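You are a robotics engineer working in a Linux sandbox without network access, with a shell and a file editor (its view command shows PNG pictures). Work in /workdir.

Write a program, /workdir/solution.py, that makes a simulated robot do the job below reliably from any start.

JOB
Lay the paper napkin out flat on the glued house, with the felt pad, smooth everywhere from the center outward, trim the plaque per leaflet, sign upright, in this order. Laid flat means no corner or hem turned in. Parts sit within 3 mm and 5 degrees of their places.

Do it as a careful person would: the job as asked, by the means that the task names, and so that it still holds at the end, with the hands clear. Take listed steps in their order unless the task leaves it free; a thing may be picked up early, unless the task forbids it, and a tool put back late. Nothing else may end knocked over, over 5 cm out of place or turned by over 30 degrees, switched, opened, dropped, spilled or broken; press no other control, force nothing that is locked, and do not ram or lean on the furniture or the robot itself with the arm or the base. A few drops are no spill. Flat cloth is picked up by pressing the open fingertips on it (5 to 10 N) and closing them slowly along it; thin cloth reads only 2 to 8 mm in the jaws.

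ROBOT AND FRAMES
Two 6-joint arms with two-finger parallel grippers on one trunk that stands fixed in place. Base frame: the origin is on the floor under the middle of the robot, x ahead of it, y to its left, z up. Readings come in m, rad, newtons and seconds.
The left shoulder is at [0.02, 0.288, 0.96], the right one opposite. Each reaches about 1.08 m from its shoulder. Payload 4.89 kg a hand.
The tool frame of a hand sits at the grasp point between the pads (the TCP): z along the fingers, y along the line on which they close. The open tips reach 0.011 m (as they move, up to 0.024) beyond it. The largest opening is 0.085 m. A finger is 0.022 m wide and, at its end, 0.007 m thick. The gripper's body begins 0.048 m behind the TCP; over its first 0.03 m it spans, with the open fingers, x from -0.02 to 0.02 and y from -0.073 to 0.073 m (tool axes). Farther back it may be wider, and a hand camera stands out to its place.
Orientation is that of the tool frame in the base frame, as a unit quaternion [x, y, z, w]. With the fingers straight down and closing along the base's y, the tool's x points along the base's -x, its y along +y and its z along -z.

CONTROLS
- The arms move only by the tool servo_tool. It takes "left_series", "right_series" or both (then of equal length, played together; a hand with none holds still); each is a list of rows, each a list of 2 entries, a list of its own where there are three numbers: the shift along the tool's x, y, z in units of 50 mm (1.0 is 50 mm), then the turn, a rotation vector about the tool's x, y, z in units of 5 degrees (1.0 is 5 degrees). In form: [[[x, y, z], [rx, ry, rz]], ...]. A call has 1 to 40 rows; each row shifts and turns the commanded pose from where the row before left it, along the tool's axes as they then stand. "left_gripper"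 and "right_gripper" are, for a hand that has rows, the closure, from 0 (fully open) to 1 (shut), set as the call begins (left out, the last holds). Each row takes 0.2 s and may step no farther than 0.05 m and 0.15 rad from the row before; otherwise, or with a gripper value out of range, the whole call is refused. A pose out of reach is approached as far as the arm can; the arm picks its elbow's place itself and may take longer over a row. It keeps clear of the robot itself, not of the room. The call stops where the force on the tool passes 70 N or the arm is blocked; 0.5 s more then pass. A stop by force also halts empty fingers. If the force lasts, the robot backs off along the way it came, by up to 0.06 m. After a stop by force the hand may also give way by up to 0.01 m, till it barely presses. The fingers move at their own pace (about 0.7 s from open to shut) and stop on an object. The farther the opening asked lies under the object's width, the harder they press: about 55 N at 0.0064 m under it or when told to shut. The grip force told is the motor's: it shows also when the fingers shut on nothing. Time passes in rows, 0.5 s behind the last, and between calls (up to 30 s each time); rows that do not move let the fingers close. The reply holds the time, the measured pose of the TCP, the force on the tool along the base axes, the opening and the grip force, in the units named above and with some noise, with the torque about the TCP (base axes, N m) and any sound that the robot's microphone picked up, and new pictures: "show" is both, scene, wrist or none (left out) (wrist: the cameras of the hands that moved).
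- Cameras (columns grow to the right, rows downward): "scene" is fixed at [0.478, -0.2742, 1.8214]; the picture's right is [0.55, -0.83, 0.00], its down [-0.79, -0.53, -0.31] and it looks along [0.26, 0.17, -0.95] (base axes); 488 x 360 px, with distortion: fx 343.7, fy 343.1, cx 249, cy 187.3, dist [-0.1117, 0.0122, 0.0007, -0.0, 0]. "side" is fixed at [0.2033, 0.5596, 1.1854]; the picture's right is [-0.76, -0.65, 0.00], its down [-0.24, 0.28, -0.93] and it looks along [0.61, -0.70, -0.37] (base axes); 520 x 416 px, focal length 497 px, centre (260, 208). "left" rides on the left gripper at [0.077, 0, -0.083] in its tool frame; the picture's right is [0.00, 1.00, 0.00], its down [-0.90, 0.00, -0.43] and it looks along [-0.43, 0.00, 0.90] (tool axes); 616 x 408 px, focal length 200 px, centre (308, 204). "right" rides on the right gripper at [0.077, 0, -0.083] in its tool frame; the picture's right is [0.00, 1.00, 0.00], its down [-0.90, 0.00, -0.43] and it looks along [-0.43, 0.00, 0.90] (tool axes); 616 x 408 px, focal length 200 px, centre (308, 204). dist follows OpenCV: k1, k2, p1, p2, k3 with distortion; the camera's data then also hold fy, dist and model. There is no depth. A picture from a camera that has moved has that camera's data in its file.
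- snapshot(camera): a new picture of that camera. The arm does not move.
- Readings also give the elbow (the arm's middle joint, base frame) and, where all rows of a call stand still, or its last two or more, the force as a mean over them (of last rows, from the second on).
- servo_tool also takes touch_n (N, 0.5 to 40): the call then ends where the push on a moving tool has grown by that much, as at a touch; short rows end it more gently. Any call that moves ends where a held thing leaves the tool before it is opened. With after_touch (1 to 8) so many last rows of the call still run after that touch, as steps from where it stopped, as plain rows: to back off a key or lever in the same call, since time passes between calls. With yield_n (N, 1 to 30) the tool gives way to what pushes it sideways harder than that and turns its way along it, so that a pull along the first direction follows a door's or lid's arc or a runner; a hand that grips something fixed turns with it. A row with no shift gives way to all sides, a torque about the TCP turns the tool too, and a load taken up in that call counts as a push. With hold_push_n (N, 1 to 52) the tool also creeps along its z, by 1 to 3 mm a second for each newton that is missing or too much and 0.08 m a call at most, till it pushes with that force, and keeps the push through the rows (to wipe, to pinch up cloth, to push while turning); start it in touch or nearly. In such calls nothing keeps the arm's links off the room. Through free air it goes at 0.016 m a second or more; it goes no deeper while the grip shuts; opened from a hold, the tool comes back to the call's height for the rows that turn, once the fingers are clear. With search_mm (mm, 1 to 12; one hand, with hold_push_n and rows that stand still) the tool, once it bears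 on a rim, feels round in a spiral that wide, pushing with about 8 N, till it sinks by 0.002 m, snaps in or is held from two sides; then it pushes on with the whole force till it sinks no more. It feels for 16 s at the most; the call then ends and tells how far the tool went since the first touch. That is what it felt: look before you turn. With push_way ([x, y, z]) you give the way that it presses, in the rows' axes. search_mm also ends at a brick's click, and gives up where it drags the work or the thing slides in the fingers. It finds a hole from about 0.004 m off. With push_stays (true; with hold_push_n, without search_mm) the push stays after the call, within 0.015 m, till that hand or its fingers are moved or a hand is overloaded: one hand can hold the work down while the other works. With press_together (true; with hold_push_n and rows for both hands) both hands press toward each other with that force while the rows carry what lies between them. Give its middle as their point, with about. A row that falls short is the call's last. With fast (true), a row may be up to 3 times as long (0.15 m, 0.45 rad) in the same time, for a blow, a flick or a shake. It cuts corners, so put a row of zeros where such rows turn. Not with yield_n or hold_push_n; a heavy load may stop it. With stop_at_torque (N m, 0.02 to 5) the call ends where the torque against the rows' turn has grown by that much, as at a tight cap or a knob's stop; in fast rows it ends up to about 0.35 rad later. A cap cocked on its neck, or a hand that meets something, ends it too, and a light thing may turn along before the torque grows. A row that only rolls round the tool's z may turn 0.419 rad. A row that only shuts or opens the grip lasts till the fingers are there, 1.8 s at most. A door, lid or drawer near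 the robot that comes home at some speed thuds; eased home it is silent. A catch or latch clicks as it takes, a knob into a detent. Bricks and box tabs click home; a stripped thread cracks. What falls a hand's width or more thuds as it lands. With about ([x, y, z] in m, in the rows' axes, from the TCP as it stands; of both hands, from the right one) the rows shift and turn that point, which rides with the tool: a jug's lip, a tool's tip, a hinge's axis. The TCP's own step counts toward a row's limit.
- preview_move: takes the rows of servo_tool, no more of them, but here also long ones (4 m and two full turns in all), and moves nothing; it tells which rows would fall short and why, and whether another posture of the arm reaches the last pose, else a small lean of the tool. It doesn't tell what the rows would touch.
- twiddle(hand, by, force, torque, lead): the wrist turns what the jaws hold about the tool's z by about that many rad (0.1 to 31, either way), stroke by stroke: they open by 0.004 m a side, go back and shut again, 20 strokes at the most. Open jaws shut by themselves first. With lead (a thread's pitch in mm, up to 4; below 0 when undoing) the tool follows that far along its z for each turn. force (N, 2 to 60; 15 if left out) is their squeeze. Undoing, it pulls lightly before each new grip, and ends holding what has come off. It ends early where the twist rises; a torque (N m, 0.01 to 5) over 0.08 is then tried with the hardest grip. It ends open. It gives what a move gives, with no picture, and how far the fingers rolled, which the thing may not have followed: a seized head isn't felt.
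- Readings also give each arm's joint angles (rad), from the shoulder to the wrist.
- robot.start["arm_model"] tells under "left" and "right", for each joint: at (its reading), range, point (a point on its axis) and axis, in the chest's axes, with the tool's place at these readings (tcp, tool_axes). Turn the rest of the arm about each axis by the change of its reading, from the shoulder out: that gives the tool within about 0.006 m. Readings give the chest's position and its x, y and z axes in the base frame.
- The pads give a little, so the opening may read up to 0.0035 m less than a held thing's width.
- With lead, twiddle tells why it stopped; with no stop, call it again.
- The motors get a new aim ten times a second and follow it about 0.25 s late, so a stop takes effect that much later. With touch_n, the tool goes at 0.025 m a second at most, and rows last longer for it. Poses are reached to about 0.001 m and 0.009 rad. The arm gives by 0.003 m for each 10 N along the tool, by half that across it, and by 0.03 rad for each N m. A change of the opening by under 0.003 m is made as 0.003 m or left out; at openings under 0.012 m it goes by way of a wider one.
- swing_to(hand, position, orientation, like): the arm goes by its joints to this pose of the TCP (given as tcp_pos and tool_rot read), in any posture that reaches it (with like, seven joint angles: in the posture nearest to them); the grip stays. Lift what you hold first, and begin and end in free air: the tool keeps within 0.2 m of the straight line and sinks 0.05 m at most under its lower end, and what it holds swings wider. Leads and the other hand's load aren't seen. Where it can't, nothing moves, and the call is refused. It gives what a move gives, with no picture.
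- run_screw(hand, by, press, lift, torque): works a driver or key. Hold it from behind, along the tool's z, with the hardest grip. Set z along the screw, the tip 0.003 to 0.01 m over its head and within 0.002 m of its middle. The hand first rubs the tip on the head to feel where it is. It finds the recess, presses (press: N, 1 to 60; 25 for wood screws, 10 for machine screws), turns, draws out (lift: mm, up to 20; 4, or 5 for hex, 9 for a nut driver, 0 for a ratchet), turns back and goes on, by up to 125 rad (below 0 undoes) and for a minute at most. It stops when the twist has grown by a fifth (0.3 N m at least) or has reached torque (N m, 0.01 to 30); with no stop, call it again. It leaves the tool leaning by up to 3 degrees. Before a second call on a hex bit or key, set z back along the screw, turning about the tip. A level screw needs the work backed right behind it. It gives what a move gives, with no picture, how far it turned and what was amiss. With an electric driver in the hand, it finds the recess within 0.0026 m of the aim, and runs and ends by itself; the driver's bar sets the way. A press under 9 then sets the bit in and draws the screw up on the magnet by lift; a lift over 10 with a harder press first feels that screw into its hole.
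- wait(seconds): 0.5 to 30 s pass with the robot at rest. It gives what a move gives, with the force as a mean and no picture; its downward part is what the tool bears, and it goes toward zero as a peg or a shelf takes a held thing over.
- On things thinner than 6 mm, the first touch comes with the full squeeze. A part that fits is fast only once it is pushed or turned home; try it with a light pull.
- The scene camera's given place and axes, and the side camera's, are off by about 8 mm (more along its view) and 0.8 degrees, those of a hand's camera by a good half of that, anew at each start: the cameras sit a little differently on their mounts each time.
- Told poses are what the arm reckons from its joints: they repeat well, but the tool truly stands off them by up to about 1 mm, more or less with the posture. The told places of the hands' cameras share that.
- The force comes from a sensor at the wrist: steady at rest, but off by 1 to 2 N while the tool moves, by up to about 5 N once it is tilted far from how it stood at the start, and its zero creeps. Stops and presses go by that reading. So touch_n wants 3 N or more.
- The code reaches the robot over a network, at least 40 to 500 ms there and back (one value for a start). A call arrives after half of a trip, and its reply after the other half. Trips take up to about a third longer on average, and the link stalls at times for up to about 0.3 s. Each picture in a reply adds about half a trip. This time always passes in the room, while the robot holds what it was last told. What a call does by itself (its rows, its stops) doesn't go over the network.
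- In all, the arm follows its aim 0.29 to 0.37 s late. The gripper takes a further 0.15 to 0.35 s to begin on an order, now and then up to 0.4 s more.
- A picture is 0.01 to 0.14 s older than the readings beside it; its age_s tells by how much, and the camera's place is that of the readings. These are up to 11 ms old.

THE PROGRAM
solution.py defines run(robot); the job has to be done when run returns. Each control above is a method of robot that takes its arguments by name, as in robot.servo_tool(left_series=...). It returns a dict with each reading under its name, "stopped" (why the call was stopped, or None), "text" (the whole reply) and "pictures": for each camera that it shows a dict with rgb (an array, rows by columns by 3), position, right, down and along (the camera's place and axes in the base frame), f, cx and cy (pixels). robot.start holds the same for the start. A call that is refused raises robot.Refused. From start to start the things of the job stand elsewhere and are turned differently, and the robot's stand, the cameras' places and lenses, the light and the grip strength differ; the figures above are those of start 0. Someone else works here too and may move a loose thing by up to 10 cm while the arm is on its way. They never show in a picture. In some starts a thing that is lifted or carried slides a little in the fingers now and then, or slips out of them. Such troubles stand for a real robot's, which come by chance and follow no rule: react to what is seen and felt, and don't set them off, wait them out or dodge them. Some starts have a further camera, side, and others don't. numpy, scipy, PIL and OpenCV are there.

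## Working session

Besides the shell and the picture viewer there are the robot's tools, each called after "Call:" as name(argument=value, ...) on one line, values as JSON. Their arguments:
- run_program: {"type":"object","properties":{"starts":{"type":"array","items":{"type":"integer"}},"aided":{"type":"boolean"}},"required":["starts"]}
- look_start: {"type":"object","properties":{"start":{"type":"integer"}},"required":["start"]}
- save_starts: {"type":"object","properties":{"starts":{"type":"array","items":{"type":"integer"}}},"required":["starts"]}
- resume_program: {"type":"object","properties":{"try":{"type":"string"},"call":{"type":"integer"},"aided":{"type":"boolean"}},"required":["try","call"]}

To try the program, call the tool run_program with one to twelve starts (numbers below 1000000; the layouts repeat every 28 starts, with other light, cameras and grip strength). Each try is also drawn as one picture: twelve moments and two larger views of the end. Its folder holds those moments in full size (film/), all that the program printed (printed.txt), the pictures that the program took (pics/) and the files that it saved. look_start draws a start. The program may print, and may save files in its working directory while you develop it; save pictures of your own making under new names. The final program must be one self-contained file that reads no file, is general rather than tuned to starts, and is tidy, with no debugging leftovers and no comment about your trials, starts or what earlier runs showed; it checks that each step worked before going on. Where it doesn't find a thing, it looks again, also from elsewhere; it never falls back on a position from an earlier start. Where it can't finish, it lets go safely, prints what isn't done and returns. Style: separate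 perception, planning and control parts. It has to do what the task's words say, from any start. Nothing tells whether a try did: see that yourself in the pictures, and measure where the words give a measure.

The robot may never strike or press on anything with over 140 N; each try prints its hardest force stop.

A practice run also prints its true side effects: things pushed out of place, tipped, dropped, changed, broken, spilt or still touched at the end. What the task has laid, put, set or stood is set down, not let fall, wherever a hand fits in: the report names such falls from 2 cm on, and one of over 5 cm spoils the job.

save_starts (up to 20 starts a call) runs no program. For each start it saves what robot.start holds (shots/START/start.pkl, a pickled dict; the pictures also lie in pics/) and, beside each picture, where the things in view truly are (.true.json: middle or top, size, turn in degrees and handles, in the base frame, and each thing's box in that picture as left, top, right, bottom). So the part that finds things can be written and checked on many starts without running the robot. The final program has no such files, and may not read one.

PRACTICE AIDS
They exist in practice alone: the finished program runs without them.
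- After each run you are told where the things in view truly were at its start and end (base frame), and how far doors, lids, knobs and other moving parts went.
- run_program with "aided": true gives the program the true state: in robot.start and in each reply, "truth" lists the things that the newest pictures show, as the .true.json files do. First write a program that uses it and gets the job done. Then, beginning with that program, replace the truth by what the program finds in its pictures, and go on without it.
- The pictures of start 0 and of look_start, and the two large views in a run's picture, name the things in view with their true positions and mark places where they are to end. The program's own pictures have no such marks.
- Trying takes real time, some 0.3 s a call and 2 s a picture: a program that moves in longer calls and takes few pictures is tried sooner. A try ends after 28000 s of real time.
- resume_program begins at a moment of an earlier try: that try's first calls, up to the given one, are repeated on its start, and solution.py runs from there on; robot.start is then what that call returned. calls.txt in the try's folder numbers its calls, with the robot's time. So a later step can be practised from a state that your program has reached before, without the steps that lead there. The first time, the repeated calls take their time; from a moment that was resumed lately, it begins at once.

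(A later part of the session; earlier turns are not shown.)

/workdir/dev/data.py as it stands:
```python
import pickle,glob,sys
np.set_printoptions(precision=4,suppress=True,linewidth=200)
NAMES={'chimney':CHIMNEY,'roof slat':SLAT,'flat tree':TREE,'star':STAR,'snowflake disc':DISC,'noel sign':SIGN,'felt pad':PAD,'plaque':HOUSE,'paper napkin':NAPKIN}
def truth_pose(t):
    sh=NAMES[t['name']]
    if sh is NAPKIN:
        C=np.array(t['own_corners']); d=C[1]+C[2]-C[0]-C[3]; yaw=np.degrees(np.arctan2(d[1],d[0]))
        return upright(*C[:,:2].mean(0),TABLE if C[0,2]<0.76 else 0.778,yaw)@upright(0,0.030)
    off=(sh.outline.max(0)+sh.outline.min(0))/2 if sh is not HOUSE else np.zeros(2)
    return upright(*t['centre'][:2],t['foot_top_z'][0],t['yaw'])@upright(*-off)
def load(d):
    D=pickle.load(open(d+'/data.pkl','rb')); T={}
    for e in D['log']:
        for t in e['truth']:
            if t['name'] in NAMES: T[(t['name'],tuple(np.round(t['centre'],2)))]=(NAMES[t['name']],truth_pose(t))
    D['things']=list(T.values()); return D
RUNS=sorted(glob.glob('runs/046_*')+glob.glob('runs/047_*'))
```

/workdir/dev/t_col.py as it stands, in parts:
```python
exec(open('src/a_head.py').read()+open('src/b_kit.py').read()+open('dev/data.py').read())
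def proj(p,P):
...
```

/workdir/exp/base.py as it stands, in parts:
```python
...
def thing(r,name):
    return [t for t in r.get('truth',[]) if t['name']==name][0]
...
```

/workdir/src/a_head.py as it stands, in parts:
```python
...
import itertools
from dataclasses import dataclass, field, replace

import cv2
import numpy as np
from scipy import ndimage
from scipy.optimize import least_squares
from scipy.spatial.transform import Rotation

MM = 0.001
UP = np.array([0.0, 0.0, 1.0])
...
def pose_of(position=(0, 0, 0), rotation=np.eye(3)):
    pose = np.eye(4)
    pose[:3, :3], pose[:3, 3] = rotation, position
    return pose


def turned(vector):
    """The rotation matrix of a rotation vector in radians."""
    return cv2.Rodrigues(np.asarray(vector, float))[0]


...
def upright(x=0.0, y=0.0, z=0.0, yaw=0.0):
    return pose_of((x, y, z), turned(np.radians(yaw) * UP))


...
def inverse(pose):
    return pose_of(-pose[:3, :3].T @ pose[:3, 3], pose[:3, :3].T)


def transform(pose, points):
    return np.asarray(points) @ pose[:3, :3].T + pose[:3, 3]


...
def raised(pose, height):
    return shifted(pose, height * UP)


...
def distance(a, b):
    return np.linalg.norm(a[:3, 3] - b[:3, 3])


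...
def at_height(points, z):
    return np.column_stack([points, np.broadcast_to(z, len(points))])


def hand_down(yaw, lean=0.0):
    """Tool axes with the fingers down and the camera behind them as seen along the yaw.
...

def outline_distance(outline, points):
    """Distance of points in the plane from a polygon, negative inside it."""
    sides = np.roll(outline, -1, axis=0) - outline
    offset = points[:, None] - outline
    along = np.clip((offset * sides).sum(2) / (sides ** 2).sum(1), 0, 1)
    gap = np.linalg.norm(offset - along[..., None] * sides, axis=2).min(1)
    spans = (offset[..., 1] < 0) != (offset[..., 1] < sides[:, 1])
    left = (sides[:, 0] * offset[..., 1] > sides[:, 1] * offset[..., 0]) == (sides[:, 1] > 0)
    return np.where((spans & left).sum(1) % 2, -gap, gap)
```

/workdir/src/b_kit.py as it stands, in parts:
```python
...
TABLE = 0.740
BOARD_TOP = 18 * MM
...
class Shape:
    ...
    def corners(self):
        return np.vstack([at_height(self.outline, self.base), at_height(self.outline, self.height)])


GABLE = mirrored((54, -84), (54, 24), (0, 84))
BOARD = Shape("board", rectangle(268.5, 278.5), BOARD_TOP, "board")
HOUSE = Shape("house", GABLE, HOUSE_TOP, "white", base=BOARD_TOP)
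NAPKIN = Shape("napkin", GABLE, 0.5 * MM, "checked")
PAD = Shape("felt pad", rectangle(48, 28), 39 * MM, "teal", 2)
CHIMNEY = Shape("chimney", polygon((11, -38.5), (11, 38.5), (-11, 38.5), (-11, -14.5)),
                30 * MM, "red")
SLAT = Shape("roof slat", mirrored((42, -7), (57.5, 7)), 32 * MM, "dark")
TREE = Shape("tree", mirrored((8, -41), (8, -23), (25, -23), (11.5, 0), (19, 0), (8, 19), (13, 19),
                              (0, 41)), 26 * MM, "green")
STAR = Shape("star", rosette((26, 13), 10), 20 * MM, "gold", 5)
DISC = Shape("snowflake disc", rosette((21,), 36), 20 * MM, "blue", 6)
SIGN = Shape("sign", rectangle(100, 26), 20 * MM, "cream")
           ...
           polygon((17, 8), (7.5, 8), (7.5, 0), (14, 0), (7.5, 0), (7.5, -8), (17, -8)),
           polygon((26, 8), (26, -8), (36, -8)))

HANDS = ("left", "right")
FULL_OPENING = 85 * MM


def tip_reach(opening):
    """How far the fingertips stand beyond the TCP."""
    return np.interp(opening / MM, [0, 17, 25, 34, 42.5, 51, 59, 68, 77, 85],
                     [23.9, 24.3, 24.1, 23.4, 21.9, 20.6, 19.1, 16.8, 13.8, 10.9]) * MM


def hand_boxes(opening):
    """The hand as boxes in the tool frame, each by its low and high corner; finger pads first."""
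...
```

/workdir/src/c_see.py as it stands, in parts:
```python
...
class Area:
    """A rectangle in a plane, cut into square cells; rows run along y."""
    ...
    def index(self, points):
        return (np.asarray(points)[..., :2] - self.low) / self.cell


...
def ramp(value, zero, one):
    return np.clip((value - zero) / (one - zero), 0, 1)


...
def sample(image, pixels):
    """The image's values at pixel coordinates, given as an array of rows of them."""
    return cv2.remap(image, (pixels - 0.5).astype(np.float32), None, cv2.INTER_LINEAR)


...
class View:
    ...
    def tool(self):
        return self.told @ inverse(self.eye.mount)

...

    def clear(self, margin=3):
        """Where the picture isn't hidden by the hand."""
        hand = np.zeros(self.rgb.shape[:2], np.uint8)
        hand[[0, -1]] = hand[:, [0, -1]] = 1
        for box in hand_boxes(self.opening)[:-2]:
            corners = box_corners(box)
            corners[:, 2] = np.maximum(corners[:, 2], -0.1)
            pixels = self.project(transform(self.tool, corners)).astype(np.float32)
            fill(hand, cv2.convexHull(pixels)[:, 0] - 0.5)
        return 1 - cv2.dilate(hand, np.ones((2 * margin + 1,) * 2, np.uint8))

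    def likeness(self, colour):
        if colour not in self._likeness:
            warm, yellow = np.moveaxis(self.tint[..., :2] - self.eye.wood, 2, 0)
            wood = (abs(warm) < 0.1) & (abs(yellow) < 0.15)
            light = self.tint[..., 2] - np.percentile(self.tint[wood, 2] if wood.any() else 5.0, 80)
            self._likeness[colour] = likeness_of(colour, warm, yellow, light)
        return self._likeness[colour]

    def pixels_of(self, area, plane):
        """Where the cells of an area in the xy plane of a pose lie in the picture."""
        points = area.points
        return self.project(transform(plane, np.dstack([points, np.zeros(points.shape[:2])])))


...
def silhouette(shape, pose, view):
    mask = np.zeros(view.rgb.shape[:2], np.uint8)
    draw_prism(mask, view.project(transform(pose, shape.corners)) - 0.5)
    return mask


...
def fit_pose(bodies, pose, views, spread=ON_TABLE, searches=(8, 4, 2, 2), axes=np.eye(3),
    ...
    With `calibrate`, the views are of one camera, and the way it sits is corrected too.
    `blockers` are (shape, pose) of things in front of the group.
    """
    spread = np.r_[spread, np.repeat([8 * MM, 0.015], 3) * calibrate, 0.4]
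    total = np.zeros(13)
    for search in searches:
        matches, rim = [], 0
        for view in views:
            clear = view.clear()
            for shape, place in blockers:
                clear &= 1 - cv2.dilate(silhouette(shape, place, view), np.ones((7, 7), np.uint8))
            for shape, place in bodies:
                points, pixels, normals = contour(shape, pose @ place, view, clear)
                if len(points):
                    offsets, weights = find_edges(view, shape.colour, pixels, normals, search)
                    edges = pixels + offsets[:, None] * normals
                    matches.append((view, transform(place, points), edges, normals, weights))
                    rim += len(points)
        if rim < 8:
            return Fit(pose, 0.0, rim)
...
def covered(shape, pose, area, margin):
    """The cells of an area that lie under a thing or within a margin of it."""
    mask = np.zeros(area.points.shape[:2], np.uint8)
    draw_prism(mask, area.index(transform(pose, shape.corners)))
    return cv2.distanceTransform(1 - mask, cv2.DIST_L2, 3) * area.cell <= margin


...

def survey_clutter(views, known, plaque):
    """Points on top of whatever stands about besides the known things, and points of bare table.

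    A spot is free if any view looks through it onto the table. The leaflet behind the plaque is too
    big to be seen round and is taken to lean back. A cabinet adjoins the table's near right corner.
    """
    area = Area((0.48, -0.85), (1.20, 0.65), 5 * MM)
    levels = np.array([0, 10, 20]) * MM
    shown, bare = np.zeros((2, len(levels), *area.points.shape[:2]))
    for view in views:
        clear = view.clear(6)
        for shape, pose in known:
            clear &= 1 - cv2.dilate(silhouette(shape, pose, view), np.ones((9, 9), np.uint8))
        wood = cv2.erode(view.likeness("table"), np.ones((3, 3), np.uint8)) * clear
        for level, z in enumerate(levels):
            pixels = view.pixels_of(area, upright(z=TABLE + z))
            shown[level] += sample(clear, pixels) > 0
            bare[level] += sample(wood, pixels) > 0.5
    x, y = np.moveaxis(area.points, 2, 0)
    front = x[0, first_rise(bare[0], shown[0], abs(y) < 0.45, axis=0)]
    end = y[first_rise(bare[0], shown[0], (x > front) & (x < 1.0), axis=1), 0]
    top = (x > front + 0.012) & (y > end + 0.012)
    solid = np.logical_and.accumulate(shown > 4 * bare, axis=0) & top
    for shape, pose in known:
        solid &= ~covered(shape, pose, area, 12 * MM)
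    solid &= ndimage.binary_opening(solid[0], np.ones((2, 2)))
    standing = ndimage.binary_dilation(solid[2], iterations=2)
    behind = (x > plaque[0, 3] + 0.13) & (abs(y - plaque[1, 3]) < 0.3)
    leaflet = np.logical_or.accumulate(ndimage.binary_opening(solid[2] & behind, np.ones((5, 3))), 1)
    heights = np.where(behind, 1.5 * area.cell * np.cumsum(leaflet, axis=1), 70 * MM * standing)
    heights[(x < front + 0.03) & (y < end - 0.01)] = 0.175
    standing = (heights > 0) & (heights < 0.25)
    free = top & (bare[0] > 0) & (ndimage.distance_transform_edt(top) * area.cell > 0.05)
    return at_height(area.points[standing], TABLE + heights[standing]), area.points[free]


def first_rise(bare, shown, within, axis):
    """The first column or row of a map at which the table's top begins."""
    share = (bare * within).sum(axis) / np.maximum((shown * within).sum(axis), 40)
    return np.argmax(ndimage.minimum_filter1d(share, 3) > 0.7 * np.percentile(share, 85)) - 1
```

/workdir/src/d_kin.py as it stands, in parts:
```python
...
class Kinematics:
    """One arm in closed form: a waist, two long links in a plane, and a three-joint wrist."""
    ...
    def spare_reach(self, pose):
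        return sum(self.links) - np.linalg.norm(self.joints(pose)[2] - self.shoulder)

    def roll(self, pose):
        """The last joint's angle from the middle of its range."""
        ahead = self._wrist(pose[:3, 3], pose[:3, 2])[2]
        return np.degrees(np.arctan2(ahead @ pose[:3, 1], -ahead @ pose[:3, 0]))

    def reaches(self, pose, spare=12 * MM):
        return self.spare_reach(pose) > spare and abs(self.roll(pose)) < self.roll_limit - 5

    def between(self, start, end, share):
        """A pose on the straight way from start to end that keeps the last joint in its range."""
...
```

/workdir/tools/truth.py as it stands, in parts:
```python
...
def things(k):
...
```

View /workdir/v/a.png

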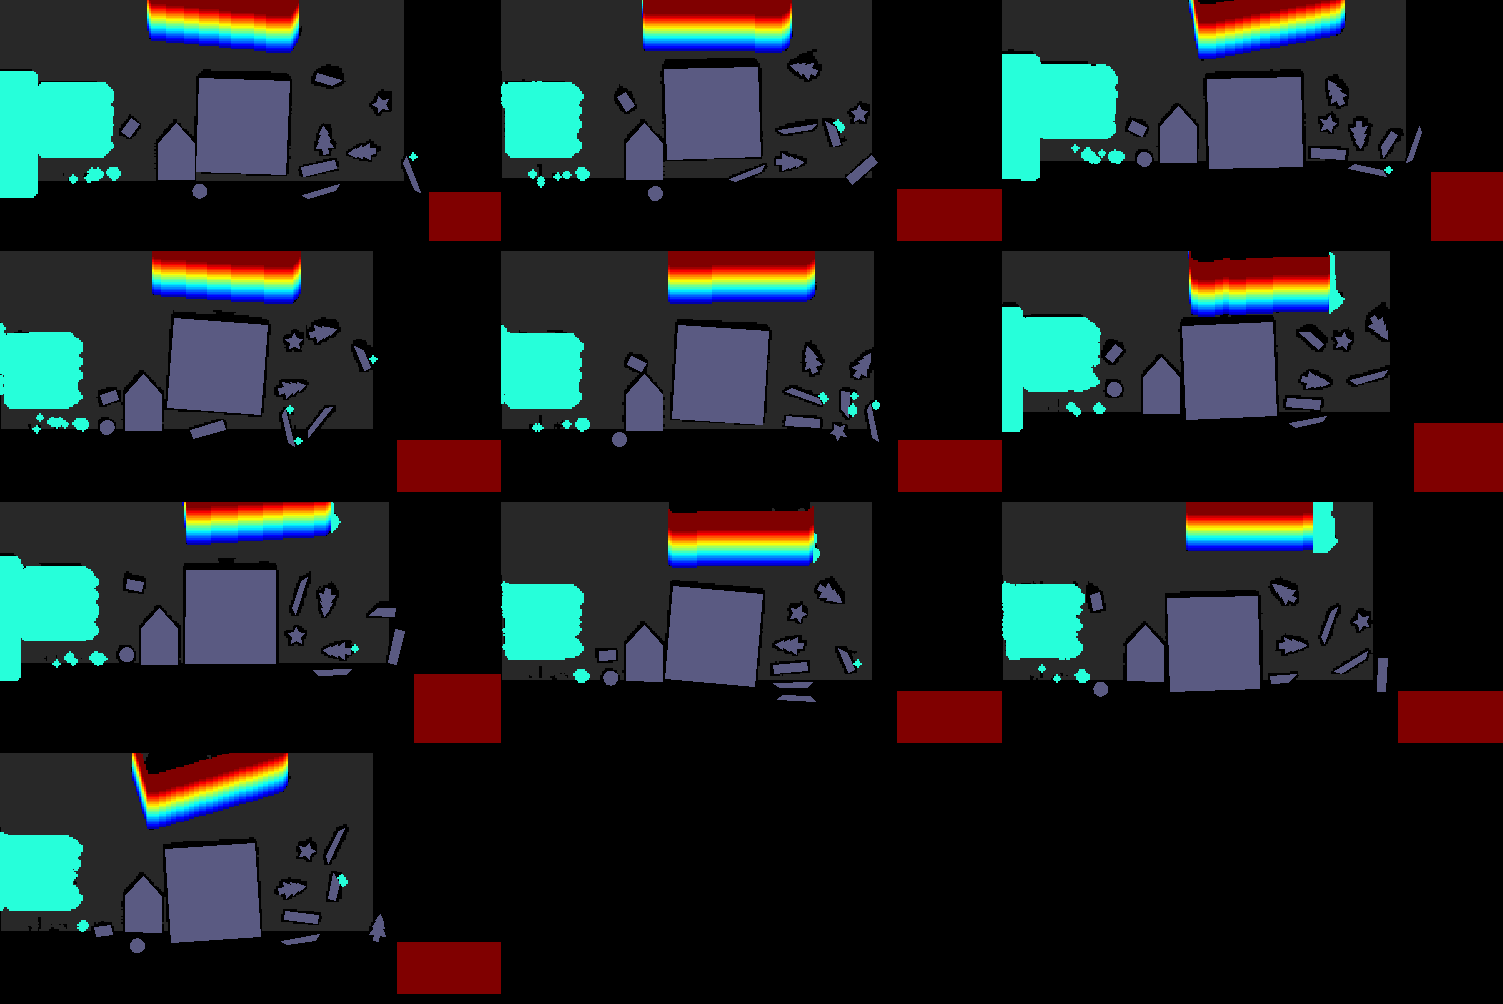

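```bash
cd /workdir && python3 - <<'E'
s=open('src/c_see.py').read()
a=s.index('def survey_clutter'); b=s.index('def first_rise')
s=s[:a]+'''def survey_clutter(views, known, plaque):
    """Points on top of whatever stands about besides the known things, and points of bare table.

    What hides the table from most views stands on it: if slim it is taken to be tall, if broad to
    be low, and behind the plaque it is the leaflet, which leans back. A cabinet adjoins the table's
    near right corner.
    """
    area = Area((0.48, -0.85), (1.20, 0.65), 5 * MM)
    levels = np.array([0, 10, 20]) * MM
    shown, bare = np.zeros((2, len(levels), *area.points.shape[:2]))
    for view in views:
        clear = view.clear(6, known)
        wood = cv2.erode(view.likeness("table"), np.ones((3, 3), np.uint8)) * clear
        for level, z in enumerate(levels):
            pixels = view.pixels_of(area, upright(z=TABLE + z))
            shown[level] += sample(clear, pixels) > 0
            bare[level] += sample(wood, pixels) > 0.5
    x, y = np.moveaxis(area.points, 2, 0)
    front = x[0, first_rise(bare[0], shown[0], abs(y) < 0.45, axis=0)]
    end = y[first_rise(bare[0], shown[0], (x > front) & (x < 1.0), axis=1), 0]
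    top = (x > front + 0.012) & (y > end + 0.012)
    hidden = (shown > 4 * bare) & top
    solid = hidden.all(0) & ndimage.binary_opening(hidden[0], np.ones((2, 2)))
    for shape, pose in known:
        solid &= ~covered(shape, pose, area, 22 * MM)
    broad = ndimage.binary_dilation(ndimage.binary_opening(solid, np.ones((7, 7))), iterations=4)
    heights = ndimage.binary_dilation(solid, iterations=2) * np.where(broad, 35 * MM, 70 * MM)
    behind = (x > plaque[0, 3] + 0.13) & (abs(y - plaque[1, 3]) < 0.36)
    leaflet = np.logical_or.accumulate(ndimage.binary_opening(solid & behind, np.ones((5, 3))), 1)
    heights[behind] = 1.5 * area.cell * np.cumsum(leaflet, axis=1)[behind]
    heights[(x < front + 0.03) & (y < end - 0.01)] = 0.175
    standing = (heights > 0) & (heights < 0.25)
    inland = (x > front + 0.06) & (y > end + 0.06) & (heights == 0)
    return at_height(area.points[standing], TABLE + heights[standing]), area.points[inland]


'''+s[b:]
s=s.replace('''    def clear(self, margin=3):
        """Where the picture isn't hidden by the hand."""
        hand = np.zeros(self.rgb.shape[:2], np.uint8)
        hand[[0, -1]] = hand[:, [0, -1]] = 1
''','''    def clear(self, margin=3, blockers=()):
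        """Where the picture isn't hidden by the hand or by any (shape, pose) of the blockers."""
        hand = np.zeros(self.rgb.shape[:2], np.uint8)
        hand[[0, -1]] = hand[:, [0, -1]] = 1
        for shape, pose in blockers:
            hand |= silhouette(shape, pose, self)
''')
s=s.replace('''            clear = view.clear()
            for shape, place in blockers:
                clear &= 1 - cv2.dilate(silhouette(shape, place, view), np.ones((7, 7), np.uint8))
''','''            clear = view.clear(3, blockers)
''')
open('src/c_see.py','w').write(s)

s=open('src/b_kit.py').read()
s=s.replace('''        return np.vstack([at_height(self.outline, self.base), at_height(self.outline, self.height)])
''','''        return np.vstack([at_height(self.outline, self.base), at_height(self.outline, self.height)])

    @property
    def turns(self):
        return [upright(yaw=360 * k / self.symmetry) for k in range(self.symmetry)]

    @cached_property
    def top(self):
        """Points all over its top."""
        steps = np.arange(-self.radius, self.radius, max(4 * MM, self.radius / 25))
        grid = np.stack(np.meshgrid(steps, steps), axis=-1).reshape(-1, 2)
        inner = grid[outline_distance(self.outline, grid) < 0]
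        return at_height(np.vstack([inner, along_outline(self.outline, 3 * MM)]), self.height)
''')
s=s.replace('''HANDS = ("left", "right")''','''

def on_board(x, y, yaw=0.0):
    return upright(x * MM, y * MM, BOARD_TOP, yaw)


# The trimmings in the leaflet's order. Seen from above, the plaque's y points to the roof's ridge.
PLACES = ((CHIMNEY, on_board(47.1, 93)),
          (SLAT, on_board(34.8, 62.5, -48)), (SLAT, on_board(-34.8, 62.5, 48)),
          (TREE, on_board(102, -51)), (TREE, on_board(-102, -51)),
          (DISC, on_board(104, 98)), (STAR, on_board(-95, 98)),
          (SIGN, on_board(0, -120)))


@dataclass(frozen=True)
class Grip:
    """A way to take a thing, in its own axes and in millimetres."""
    x: float
    y: float
    yaw: float    # of the direction square to the line on which the fingers close
    width: float
    tips: float   # how high above its bottom the fingers end
    cost: float = 0.0


GRIPS = {PAD: [Grip(0, 0, 0, 28, 4)],
         CHIMNEY: [Grip(0, 10.5, 90, 22, 8)],
         SLAT: [Grip(x, 0, 0, 14, 22.5, abs(x) / 30) for x in (0, -32, 35)],
         TREE: [Grip(0, 4, 90, 38, 4)],
         STAR: [Grip(0, 4, 90, 49.5, 4)],
         DISC: [Grip(0, 0, yaw, 42, 4) for yaw in (0, 20, 40)],
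         SIGN: [Grip(0, 0, 0, 26, 4)]}

HANDS = ("left", "right")''').replace('''-8), (36, -8)))



def on_board''','''-8), (36, -8)))


def on_board''')
open('src/b_kit.py','w').write(s)

s=open('src/a_head.py').read()
s=s.replace("from dataclasses import dataclass, field, replace\n","from dataclasses import dataclass, field, replace\nfrom functools import cached_property\n").replace("from scipy.optimize import least_squares\n","")
s=s.replace('''def outline_distance(''','''def along_outline(outline, spacing):
    """Points round a polygon: its corners, and more between them so that none is far from the next."""
    return np.vstack([np.linspace(a, b, int(np.linalg.norm(b - a) / spacing) + 1, endpoint=False)
                      for a, b in zip(outline, np.roll(outline, -1, axis=0))])


def outline_distance(''')
open('src/a_head.py','w').write(s)
E
cat > src/e_plan.py <<'E'
@dataclass(eq=False)
class Thing:
    """A loose thing and where it was last seen."""
    shape: Shape
    pose: np.ndarray


@dataclass
class Bench:
    """What is known to be on the table."""
    plaque: dict          # its pose, as each hand has measured it
    loose: list
    clutter: np.ndarray   # points on top of other things
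    inland: np.ndarray    # points of the table well away from its edges and from those things
    fitted: list = field(default_factory=list)

    @property
    def assembly(self):
        """The plaque and what has been put on it, as (shape, place on the plaque)."""
        return [(BOARD, np.eye(4)), (HOUSE, np.eye(4)), *self.fitted]

    def solids(self, side, but=None):
        return ([(shape, self.plaque[side] @ place) for shape, place in self.assembly]
                + [(thing.shape, thing.pose) for thing in self.loose if thing is not but])

    def tops(self, side, but=None):
        return np.vstack([transform(pose, shape.top) for shape, pose in self.solids(side, but)])


def gaps(boxes, pose, points, within=30 * MM):
    """How far the points that are near lie outside boxes given in the axes of a pose."""
    local = transform(inverse(pose), points)
    local = local[((local > boxes[:, 0].min(0) - within) & (local < boxes[:, 1].max(0) + within)).all(1)]
    outside = np.maximum(boxes[:, None, 0] - local, local - boxes[:, None, 1])
    apart = np.linalg.norm(np.maximum(outside, 0), axis=2) + np.minimum(outside.max(2), 0)
    return np.append(apart.min(0), within)


@dataclass(eq=False)
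class Grasp:
    """A hand's hold on a thing."""
    side: str
    thing: Thing
    grip: Grip
    tool: np.ndarray   # the tool's pose in the thing's axes
    opening: float     # of the fingers as they come and go
    cost: float


@dataclass
class Aim:
    """Somewhere to bring a thing: all the poses that it is to take there, the first foremost."""
    poses: list
    hands: tuple = HANDS
    cost: float = 0.0


def aims_at(shape, *poses, **options):
    return [Aim([pose @ turn for pose in poses], **options) for turn in shape.turns]


def grasps_of(thing, side):
    """The ways in which a hand may hold a thing. Upright ones and those with a good view cost least."""
    for grip, flip, lean in itertools.product(GRIPS[thing.shape], (0, 180), LEANS):
        axes, tip = hand_down(grip.yaw + flip, lean), tip_reach(grip.width * MM)
        lowest = axes @ [11 * MM * np.sign(lean), 0, tip]
        bearing = lowest if thing.shape is PAD else axes @ [0, 0, tip - 8 * MM]
        position = np.array([grip.x, grip.y, grip.tips]) * MM - [*bearing[:2], lowest[2]]
        cost = grip.cost + (lean / 20) ** 2 + (lean > 0) * lean / 25 + abs(lean) / 40
        for play, extra in ((20 * MM, 0.0), (11 * MM, 0.5)):
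            yield Grasp(side, thing, grip, pose_of(position, axes), grip.width * MM + play, cost + extra)


LEANS = (0, -8, 8, -16, 16, -24, 24, -32)
HOVER = 40 * MM


class Planner:
    """Chooses grasps, stopovers and routes that are in reach and keep the hands clear."""

    def __init__(self, bench, kinematics):
        self.bench, self.kinematics = bench, kinematics

    def strain(self, grasp, poses, tops):
        """The cost of holding the thing in these poses, and of coming straight down to them."""
        arm, boxes = self.kinematics[grasp.side], hand_boxes(grasp.opening)
        tools = [pose @ grasp.tool for pose in poses]
        if not all(arm.reaches(tool, 18 * MM) and arm.reaches(raised(tool, HOVER)) for tool in tools):
            return np.inf
        crowding = 0.0
        for height in (0, 12 * MM, 25 * MM):
            known, other = (gaps(boxes, raised(tools[0], height), points)
                            for points in (tops, self.bench.clutter))
            if known.min() < 1.5 * MM:
                return np.inf
            crowding = max(crowding, (ramp(known, 8 * MM, 0) ** 2).sum() / 12
                           + (ramp(other, 12 * MM, 0) ** 2).sum() / 4)
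        return crowding + ramp(abs(arm.roll(tools[0])), 150, 170)

    def best_aim(self, grasp, aims, tops=None):
        """The cost and the aim that suit a grasp best."""
        tops = self.bench.tops(grasp.side, grasp.thing) if tops is None else tops
        options = [(aim.cost + self.strain(grasp, aim.poses, tops), aim) for aim in aims
                   if grasp.side in aim.hands]
        return min(options, key=lambda option: option[0], default=(np.inf, None))

    def transfer(self, thing, aims, hands=HANDS, limit=np.inf):
        """The cheapest way to an aim in one grasp: (cost, grasp, pose of the thing to take it in)."""
        best = (limit, None, None)
        for side in hands:
            tops = self.bench.tops(side, thing)
            for grasp in sorted(grasps_of(thing, side), key=lambda grasp: grasp.cost):
                if grasp.cost >= best[0]:
                    break
                taking, start = self.best_aim(grasp, aims_at(thing.shape, thing.pose), tops)
                if grasp.cost + taking < best[0]:
                    cost = grasp.cost + taking + self.best_aim(grasp, aims, tops)[0]
                    if cost < best[0]:
                        best = (cost, grasp, start.poses[0])
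        return best

    def free_spots(self, thing, count=3):
        """Roomy spots on the table that are near to both arms."""
        spots = self.bench.inland[::7]
        room = cKDTree(np.vstack([self.bench.tops("left", thing), self.bench.clutter])[:, :2])
        remoteness = np.max([np.linalg.norm(spots - arm.shoulder[:2], axis=1)
                             for arm in self.kinematics.values()], axis=0)
        room = room.query(spots)[0] - thing.shape.radius
        costs = 3 * ramp(room, 35 * MM, 0) + 10 * np.maximum(remoteness - 0.85, 0) + 9 * (room < 8 * MM)
        for _ in range(count):
            spot = spots[costs.argmin()]
            yield spot
            costs[np.linalg.norm(spots - spot, axis=1) < 0.1] = np.inf

    def stopovers(self, thing, aims):
        """Aims on the table from which the thing can be brought on to one of the given aims."""
        found, stood = [], thing.pose
        for spot in list(self.free_spots(thing)):
            for yaw in np.arange(0, 360 / thing.shape.symmetry, 45):
                thing.pose = upright(*spot, TABLE, yaw)
                cost, grasp, _ = self.transfer(thing, aims, limit=12.0)
                if grasp:
                    found += aims_at(thing.shape, thing.pose, cost=cost)
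        thing.pose = stood
        return found

    def route(self, side, start, goal, opening, grasp=None):
        """Poses that lead up, across and down, no higher than is needed to keep clear."""
        arm = self.kinematics[side]
        points = np.vstack([self.bench.tops(side, grasp and grasp.thing), self.bench.clutter])
        bodies = [(hand_boxes(opening), np.eye(4))]
        if grasp:
            corners = grasp.thing.shape.corners
            bodies.append((np.array([[corners.min(0), corners.max(0) + 0.1 * UP]]), inverse(grasp.tool)))
        count = int(distance(start, goal) / 0.012 + abs(arm.roll(goal) - arm.roll(start)) / 8) + 2
        best = (-np.inf, [goal])
        for height in min(start[2, 3], goal[2, 3]) + np.arange(0, 0.2, 0.015):
            up, over = (raised(end, max(height - end[2, 3], 0)) for end in (start, goal))
            if min(arm.spare_reach(up), arm.spare_reach(over)) < 4 * MM:
                break
            gap = min(gaps(boxes, arm.between(up, over, share) @ place, points).min()
                      for share in np.linspace(0, 1, count) for boxes, place in bodies)
            if gap > best[0] + 1 * MM:
                best = (gap, [up, over, goal])
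            if gap > 12 * MM:
                break
        return best[1]

    def viewpoint(self, side, target, height, yaw=0.0, lean=0.0):
        """A pose in reach, leaning about as asked, from which the hand's camera looks on a point."""
        for change in sorted(range(-40, 45, 5), key=abs):
            ahead = turned(np.radians(yaw) * UP)[:, 0] * np.tan(np.radians(lean + change + 8))
            pose = camera_at(target + height * (UP - ahead), yaw, lean + change)
            if self.kinematics[side].reaches(pose):
                return pose
        return None


def camera_at(position, yaw, lean):
    """The pose of a hand that puts its camera in a position."""
    axes = hand_down(yaw, lean)
    return pose_of(np.array(position) - axes @ CAMERA, axes)


E
sed -i 's/^FULL_OPENING = 85 \* MM/FULL_OPENING = 85 * MM\nCAMERA = np.array([77, 0, -83]) * MM/' src/b_kit.py
sed -i 's/^from scipy.spatial.transform/from scipy.spatial import cKDTree\nfrom scipy.spatial.transform/' src/a_head.py
cat > dev/t7.py <<'E'
exec(open('dev/lib.py').read())
sys.path.insert(0,'tools'); from truth import things
S=load(RUNS[0])['start']; K={h:Kinematics(S['arm_model'][h],np.array(S['chest position'])) for h in HANDS}
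def bench_of(k):
    T=things(k); P=truth_pose(T['plaque'])
    loose=[Thing(NAMES[t['name']],truth_pose(t)) for t in T.values() if t['name'] in NAMES and t['name'] not in('plaque','paper napkin')]
    g=Area((0.66,-0.47),(1.0,0.4),0.005).points.reshape(-1,2)
    return Bench({h:P for h in HANDS},loose,np.array([[0.68,0.41,0.81]]),g),T
if __name__=='__main__':
  for k in range(28):
    B,T=bench_of(k); pl=Planner(B,K); out=[]; t=time.time()
    for sh,place in PLACES:
        aims=aims_at(sh,B.plaque['left']@place)
        c,g,p=min((pl.transfer(th,aims) for th in B.loose if th.shape is sh),key=lambda o:o[0])
        s=''
        if c>3.5:
            th=[th for th in B.loose if th.shape is sh][0]
            c2,g2,p2=pl.transfer(th,pl.stopovers(th,aims)); s='(via %.1f)'%c2
            g=g or g2
        out.append('%s%s%+d %.1f%s'%(sh.name[:2],g.side[0].upper(),round(np.degrees(np.arcsin(-g.tool[2,0]))),c,s) if g else 'NONE')
        B.loose.remove(g.thing); B.fitted.append((sh,place))
    print(k,' | '.join(out),'%.1fs'%(time.time()-t))
E
python3 dev/t7.py
```

```text
0 chR+8 0.7 | roR-8 1.9 | roR-8 0.7 | trR+0 0.1 | trR+0 0.1 | snR+0 0.0 | stR+16 1.7 | siR+0 0.9 1.4s
1 chR+8 0.7 | roR-8 1.9 | roR-24 2.3 | trR+0 0.1 | trR+0 0.1 | snR-24 2.0 | stL-8 0.4 | siR+0 0.9 0.7sTraceback (most recent call last):
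  File "/workdir/dev/t7.py", line 21, in <module>
    B.loose.remove(g.thing); B.fitted.append((sh,place))
                   ^^^^^^^
AttributeError: 'NoneType' object has no attribute 'thing'
```

```bash
cd /workdir && python3 - <<'E'
s=open('dev/t7.py').read()
s=s.replace("B.loose.remove(g.thing)","B.loose.remove(g.thing if g else th)").replace("else 'NONE'","else 'NONE '+sh.name")
open('dev/t7.py','w').write(s)
E
python3 dev/t7.py
```

```text
0 chR+8 0.7 | roR-8 1.9 | roR-8 0.7 | trR+0 0.1 | trR+0 0.1 | snR+0 0.0 | stR+16 1.7 | siR+0 0.9 1.5s
1 chR+8 0.7 | roR-8 1.9 | roR-24 2.3 | trR+0 0.1 | trR+0 0.1 | snR-24 2.0 | stL-8 0.4 | siR+0 0.9 0.7s
2 chR+0 inf(via 0.0) | roL-8 1.9 | roR-8 0.9 | NONE tree | trR-32 3.4 | snL-16 1.0 | stR+0 0.0 | siR+0 0.9 2.8s
3 chR+8 0.7 | roR-8 1.9 | roR-8 0.7 | trR+0 0.1 | trR+0 0.1 | snR-16 1.0 | stR+16 1.7 | siR+0 0.9 0.8s
4 chR-8 1.0 | roR-8 1.9 | roR-24 2.3 | trR+0 0.1 | trR+0 0.1 | snR-16 1.3 | stR-24 2.9 | siR+0 0.9 1.1s
5 chR+0 0.0 | roL-8 1.9 | roR-8 0.7 | trR+0 0.1 | trR+0 0.1 | snL-16 1.0 | stR+16 1.7 | siL+0 0.9 1.0s
6 chR+8 0.7 | roR-8 1.9 | roR-24 2.3 | trR+0 0.1 | trR+0 0.1 | snL-16 1.1 | stR+24 3.0 | siR+0 0.9 0.8s
7 chR+8 0.7 | roR-8 1.9 | roR-8 0.7 | trR-16 1.1 | trR+0 0.1 | snR-16 1.3 | stR+0 0.0 | siR+0 0.9 0.8s
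8 chR+8 0.7 | roR-8 1.9 | roR-8 0.7 | trR+0 0.1 | trR+0 0.2 | snL-24 2.0 | stL-8 0.4 | siL+0 0.9 0.8s
9 chR+0 0.0 | roL-8 1.9 | roR-8 0.7 | trR+0 0.1 | NONE tree | snL+0 0.0 | stR+8 0.7 | siL+0 0.9 2.0s
10 chR+0 0.0 | roR+0 2.0 | roR-8 0.7 | trR-24 2.1 | trR+0 0.8 | snL+0 0.0 | stR+0 0.0 | NONE sign 1.9s
11 chR+0 0.0 | roR-8 1.9 | roR-8 0.7 | trR+0 0.1 | trR+0 0.1 | snR-8 0.4 | stR-16 1.5 | siR+0 0.9 1.1s
12 chR+8 0.7 | roR-8 1.9 | roR-24 2.3 | trR+0 0.1 | trR+0 0.1 | snL-24 2.0 | stL+0 0.0 | siL+0 0.9 0.8s
13 chR-8 1.2 | roL-8 1.9 | roR-8 0.7 | trR+0 0.1 | trR+0 0.1 | snR+0 0.0 | stR+16 1.7 | siR+0 0.9 0.9s
14 chR+0 inf(via 1.7) | roR-8 2.0 | roL+8 1.1 | trR+0 0.1 | trR-8 inf(via 0.4) | snL+0 inf(via 0.4) | stR-24 2.7 | siR+0 0.9 7.9s
15 chR+16 1.7 | roR-8 2.0 | roR+0 inf(via 1.6) | trR+0 0.1 | trR+0 0.4 | snR-16 1.4 | stL+24 3.0 | siR+0 0.9 3.0s
16 chR-8 1.0 | roR-8 1.9 | roL-16 1.4 | trR+0 0.1 | trR+0 0.1 | snR-16 1.0 | stL-16 1.3 | siL+0 0.9 1.0s
17 chR+0 0.0 | roR-8 1.9 | roR-8 0.7 | trR+0 0.1 | trR+0 0.1 | snR-16 1.7 | stR+8 0.7 | siR+0 0.9 0.9s
18 chR+8 0.7 | roR-8 1.9 | roR-8 0.7 | trR+0 0.1 | trR+0 0.1 | snL-24 2.0 | stR+16 1.7 | siL+0 0.9 1.0s
19 chR+16 1.7 | roR+0 2.0 | roL-24 3.0 | trR+0 0.1 | trR+0 0.1 | snR-24 2.4 | stL-8 0.4 | siR+0 0.9 1.1s
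20 chR-16 1.7 | roR+0 2.0 | roR-32 4.6(via 0.8) | trR+0 0.1 | trR+0 0.1 | snR-24 2.0 | stR-24 2.9 | siR+0 0.9 2.8s
21 chR+0 0.0 | roR-8 2.2 | roL-8 0.7 | trR-16 1.1 | trR+0 0.1 | snL+0 0.0 | stR+0 0.0 | siR-24 2.8 1.1s
22 chR-8 1.0 | roR-8 1.9 | roR+8 1.1 | trR+0 0.1 | trR+0 0.1 | snL-16 1.2 | stR+16 1.7 | siL+0 0.9 0.8s
23 chR+8 0.7 | roR-8 1.9 | roR-16 1.3 | trR+0 0.1 | trR+0 0.1 | snR-24 2.0 | stR-24 2.6 | siR+0 0.9 1.1s
24 chR+0 0.0 | roR-8 1.9 | roR-8 0.7 | trR+0 0.1 | trR+0 0.5 | snR-24 2.0 | stR-16 1.0 | siR+0 0.9 1.0s
25 chR+16 1.7 | roR-8 2.0 | roR+8 inf(via 2.2) | trR+0 0.1 | trR+0 0.3 | snR-8 0.5 | stR-32 4.1(via 1.4) | siR+0 0.9 4.8s
26 chR+16 1.7 | roR-8 2.0 | roR-24 3.3 | trR+0 0.1 | trR+0 0.3 | snR-24 2.0 | stR-24 2.8 | siR+0 0.9 1.6s
27 chR+8 0.7 | roR-8 1.9 | roR+16 1.9 | trR+0 0.1 | trR+0 0.3 | snL-24 2.1 | stL+0 0.0 | siR+0 0.9 0.9s
```

```bash
cd /workdir && cat > dev/t8.py <<'E'
exec(open('dev/t7.py').read().split("if __name__")[0])
import itertools
for k,i in ((2,3),(9,4),(10,7),(21,7),(7,3),(15,2),(15,4),(15,6)):
    B,T=bench_of(k); sh,place=PLACES[i]; G=B.plaque['left']@place; print(k,sh.name,G[:2,3])
    LEANS=(0,-16,-24,-32,-40,-48,-56)
    for side in HANDS:
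        r={}
        for g in grasps_of(Thing(sh,G),side):
            l=round(np.degrees(np.arcsin(-g.tool[2,0])))
            for a in aims_at(sh,G):
                t=a.poses[0]@g.tool; r[l]=max(r.get(l,(-1,)),(K[side].spare_reach(t),K[side].spare_reach(raised(t,0.04)),K[side].roll(t)/1e3))
        print('  ',side,' '.join('%d:%.0f/%.0f(%.0f)'%(l,*np.array(v)*1e3) for l,v in r.items()))
E
python3 dev/t8.py
```

```text
2 tree [ 0.9647 -0.0304]
   left 0:-85/-89(69) -16:-53/-56(-107) -24:-39/-41(-106) -32:-27/-28(-105) -40:-17/-17(-104) -48:-9/-9(-104) -56:-5/-3(-105)
   right 0:-63/-67(104) -16:-38/-42(100) -24:-28/-31(98) -32:-19/-21(97) -40:-12/-13(95) -48:-7/-7(93) -56:-4/-3(92)
9 tree [0.9583 0.0428]
   left 0:-52/-56(79) -16:-30/-34(-97) -24:-22/-25(-95) -32:-14/-16(-93) -40:-8/-10(-91) -48:-5/-5(-89) -56:-3/-2(-87)
   right 0:-85/-89(113) -16:-49/-53(110) -24:-34/-36(109) -32:-20/-22(108) -40:-9/-10(108) -48:-1/-1(108) -56:3/6(109)
10 sign [ 0.9487 -0.0144]
   left 0:-66/-70(76) -16:-40/-44(-101) -24:-30/-33(-99) -32:-21/-23(-97) -40:-13/-15(-96) -48:-8/-8(-94) -56:-5/-4(-93)
   right 0:-53/-57(111) -16:-20/-24(107) -24:-6/-9(106) -32:6/4(105) -40:16/15(104) -48:24/24(104) -56:28/30(104)
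21 sign [0.9185 0.0005]
   left 0:-32/-36(77) -16:-8/-11(-99) -24:2/-1(-97) -32:11/8(-95) -40:18/16(-94) -48:22/22(-92) -56:25/26(-89)
   right 0:-32/-36(113) -16:4/0(110) -24:19/16(108) -32:33/31(107) -40:44/43(107) -48:52/52(107) -56:56/59(107)
7 tree [ 0.9357 -0.1554]
   left 0:-122/-126(62) -16:-83/-86(-115) -24:-65/-67(-114) -32:-50/-51(-114) -40:-37/-38(-114) -48:-29/-27(-115) -56:-24/-21(-118)
   right 0:8/4(97) -16:25/21(92) -24:31/28(90) -32:36/33(88) -40:39/38(85) -48:41/40(82) -56:41/41(77)
15 roof slat [ 0.9185 -0.0062]
   left 0:-6/-11(24) -16:63/59(-154) -24:93/90(-155) -32:119/117(-155) -40:139/140(-156) -48:153/156(-158) -56:159/164(-161)
   right 0:-19/-24(61) -16:4/0(-116) -24:14/10(-115) -32:21/19(-114) -40:27/25(-114) -48:29/29(-115) -56:28/30(-117)
15 tree [0.805 0.061]
   left 0:94/89(164) -16:157/154(163) -24:184/182(163) -32:205/205(163) -40:221/223(164) -48:230/235(166) -56:232/239(167)
   right 0:34/30(24) -16:92/89(-155) -24:117/115(-155) -32:137/137(-156) -40:151/153(-157) -48:159/163(-159) -56:160/166(-161)
15 star [0.954 0.054]
   left 0:-38/-42(22) -16:29/26(-157) -24:58/57(-158) -32:83/83(-158) -40:102/104(-159) -48:115/119(-161) -56:120/126(-164)
   right 0:-84/-88(164) -16:-16/-18(164) -24:14/12(164) -32:39/39(164) -40:58/60(165) -48:71/75(167) -56:77/83(169)
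```

```bash
cd /workdir && python3 - <<'E'
s=open('src/b_kit.py').read()
s=s.replace("TREE: [Grip(0, 4, 90, 38, 4)],","TREE: [Grip(0, 4, 90, 38, 4), Grip(12.5, 9, 21.3, 68.7, 4, 1.5),\n                Grip(-12.5, 9, -21.3, 68.7, 4, 1.5)],")
s=s.replace("SIGN: [Grip(0, 0, 0, 26, 4)]","SIGN: [Grip(x, 0, 0, 26, 4, abs(x) / 15) for x in (0, -20, 20)]")
open('src/b_kit.py','w').write(s)
s=open('src/e_plan.py').read()
s=s.replace("LEANS = (0, -8, 8, -16, 16, -24, 24, -32)\nHOVER = 40 * MM\n\n\n","")
s=s.replace("def gaps(boxes","LEANS = (0, -8, 8, -16, 16, -24, 24, -32, -40)\nHOVER = 40 * MM\n\n\ndef gaps(boxes")
s=s.replace('''        crowding = 0.0
''','''        crowding = 0.0
        tops = tops[tops[:, 2] > poses[0][2, 3] + (grasp.grip.tips - 1.5) * MM]
''')
s=s.replace("grip.width * MM + play, cost + extra)","min(grip.width * MM + play, 84 * MM),\n                        cost + extra)")
s=s.replace("arm.reaches(tool, 18 * MM) and arm.reaches(raised(tool, HOVER))","arm.reaches(tool, 14 * MM) and arm.reaches(raised(tool, HOVER), 10 * MM)")
open('src/e_plan.py','w').write(s)
E
python3 dev/t7.py | sed 's/ 0\.[01] / /g'
```

```text
0 chR+8 0.7 | roR+0 1.2 | roR+0 | trR+0 | trR+0 | snR+0 | stR-16 1.5 | siR+0 0.8 1.2s
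1 chR+8 0.7 | roR+0 1.2 | roR-24 2.0 | trR+0 | trR+0 | snR-24 2.0 | stL-8 0.4 | siR+0 0.8 0.6s
2 chR+0 inf(via 0.0) | roL-8 1.5 | roR-8 0.6 | trR-24 3.6(via 3.6) | trR-24 2.1 | snL-16 1.0 | stR+0 | siR+0 0.8 7.9s
3 chR+0 | roR+0 1.2 | roR-8 0.4 | trR+0 | trR+0 | snL-16 1.0 | stR+16 1.7 | siR+0 0.8 0.5s
4 chR-8 1.0 | roR+0 1.2 | roR-24 2.0 | trR+0 | trR+0 | snR-16 1.3 | stR-24 2.9 | siR+0 0.8 0.9s
5 chR+0 | roL+0 1.2 | roR+0 | trR+0 | trR+0 | snL-16 1.0 | stR-16 1.0 | siL+0 0.8 0.6s
6 chR+8 0.7 | roR+0 1.2 | roR-16 1.0 | trR+0 | trR+0 | snL-16 1.1 | stR+24 3.0 | siR+0 0.8 0.6s
7 chR+8 0.7 | roR+0 1.2 | roR+0 | trR-8 0.4 | trR+0 | snR-16 1.3 | stR+0 | siR+0 0.8 0.7s
8 chR+8 0.7 | roR+0 1.2 | roR-8 0.4 | trR+0 | trR+0 0.2 | snL-24 2.0 | stL-8 0.4 | siL+0 0.8 0.7s
9 chR+0 | roR+0 1.2 | roR+0 | trR+0 | trR+24 4.6(via 3.6) | snL+0 | stR-8 0.4 | siL+0 0.8 5.0s
10 chR+0 | roR+0 1.2 | roR+0 | trR-24 2.1 | trR+0 0.7 | snL+0 | stR+0 | siR-40 5.7(via 5.7) 7.5s
11 chR+0 | roR+0 1.2 | roR+0 | trR+0 | trR+0 | snR-8 0.4 | stR-16 1.0 | siR+0 0.8 0.8s
12 chR+8 0.7 | roR+0 1.2 | roR-16 1.0 | trR+0 | trR+0 | snL-24 2.0 | stL+0 | siL+0 0.8 0.6s
13 chR-8 1.2 | roR+0 1.2 | roR-8 0.4 | trR+0 | trR+0 | snR+0 | stR+16 1.7 | siR+0 0.8 0.6s
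14 chR+0 inf(via 1.7) | roR+0 1.2 | roR-24 2.0 | trR+0 | trR+0 | snR-40 5.4(via 0.4) | stR-24 2.7 | siR+0 0.8 8.0s
15 chR+16 1.7 | roR+0 1.2 | roL-24 3.3 | trR+0 | trR+0 0.3 | snR-16 1.4 | stL-24 2.0 | siR+0 0.8 1.1s
16 chR-8 1.0 | roL+0 1.2 | roL-16 1.2 | trR+0 | trR+0 | snR-16 1.0 | stL-16 1.3 | siL+0 0.8 0.6s
17 chR+0 | roR+0 1.2 | roR+0 | trR+0 | trR+0 | snR-16 1.7 | stR+8 0.7 | siR+0 0.8 0.8s
18 chR+0 | roR+0 1.2 | roR-8 0.4 | trR+0 | trR+0 | snL-16 1.1 | stR+16 1.7 | siL+0 0.8 0.6s
19 chR+16 1.7 | roR+0 1.2 | roL-16 2.7 | trR+0 | trR+0 | snL-24 2.3 | stL+0 | siR+0 0.8 0.7s
20 chR-16 1.7 | roR+0 1.2 | roR-32 4.4(via 0.0) | trR+0 | trR+0 | snR-24 2.0 | stR-24 2.9 | siR+0 0.8 1.6s
21 chR+0 | roL+0 1.5 | roL+0 | trR-16 1.1 | trR+0 | snL+0 | stR+0 | siR-24 2.8 0.5s
22 chR+0 0.4 | roR+0 1.2 | roR+8 0.7 | trR+0 | trR+0 | snL-16 1.2 | stR+16 1.7 | siL+0 0.8 0.6s
23 chR+8 0.7 | roR+0 1.2 | roR-8 0.4 | trR+0 | trR+0 | snL-24 2.0 | stR-16 1.7 | siR+0 0.8 0.7s
24 chR+0 | roR+0 1.2 | roR+0 | trR+0 | trR+0 0.5 | snR-24 2.0 | stR+8 0.7 | siR+0 0.8 0.8s
25 chR+16 1.7 | roR+0 1.2 | roR+0 inf(via 1.3) | trR+0 | trR+0 0.3 | snR-8 0.5 | stR-24 2.7 | siR+0 0.8 2.2s
26 chR+16 1.7 | roR+0 1.2 | roR-24 2.0 | trR+0 | trR+0 0.3 | snR-24 2.0 | stR-24 2.8 | siR+0 0.8 1.2s
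27 chR+8 0.7 | roR+0 1.2 | roR+16 1.7 | trR+0 | trR+0 0.2 | snL-24 2.1 | stL+0 | siR+0 0.8 0.7s
```

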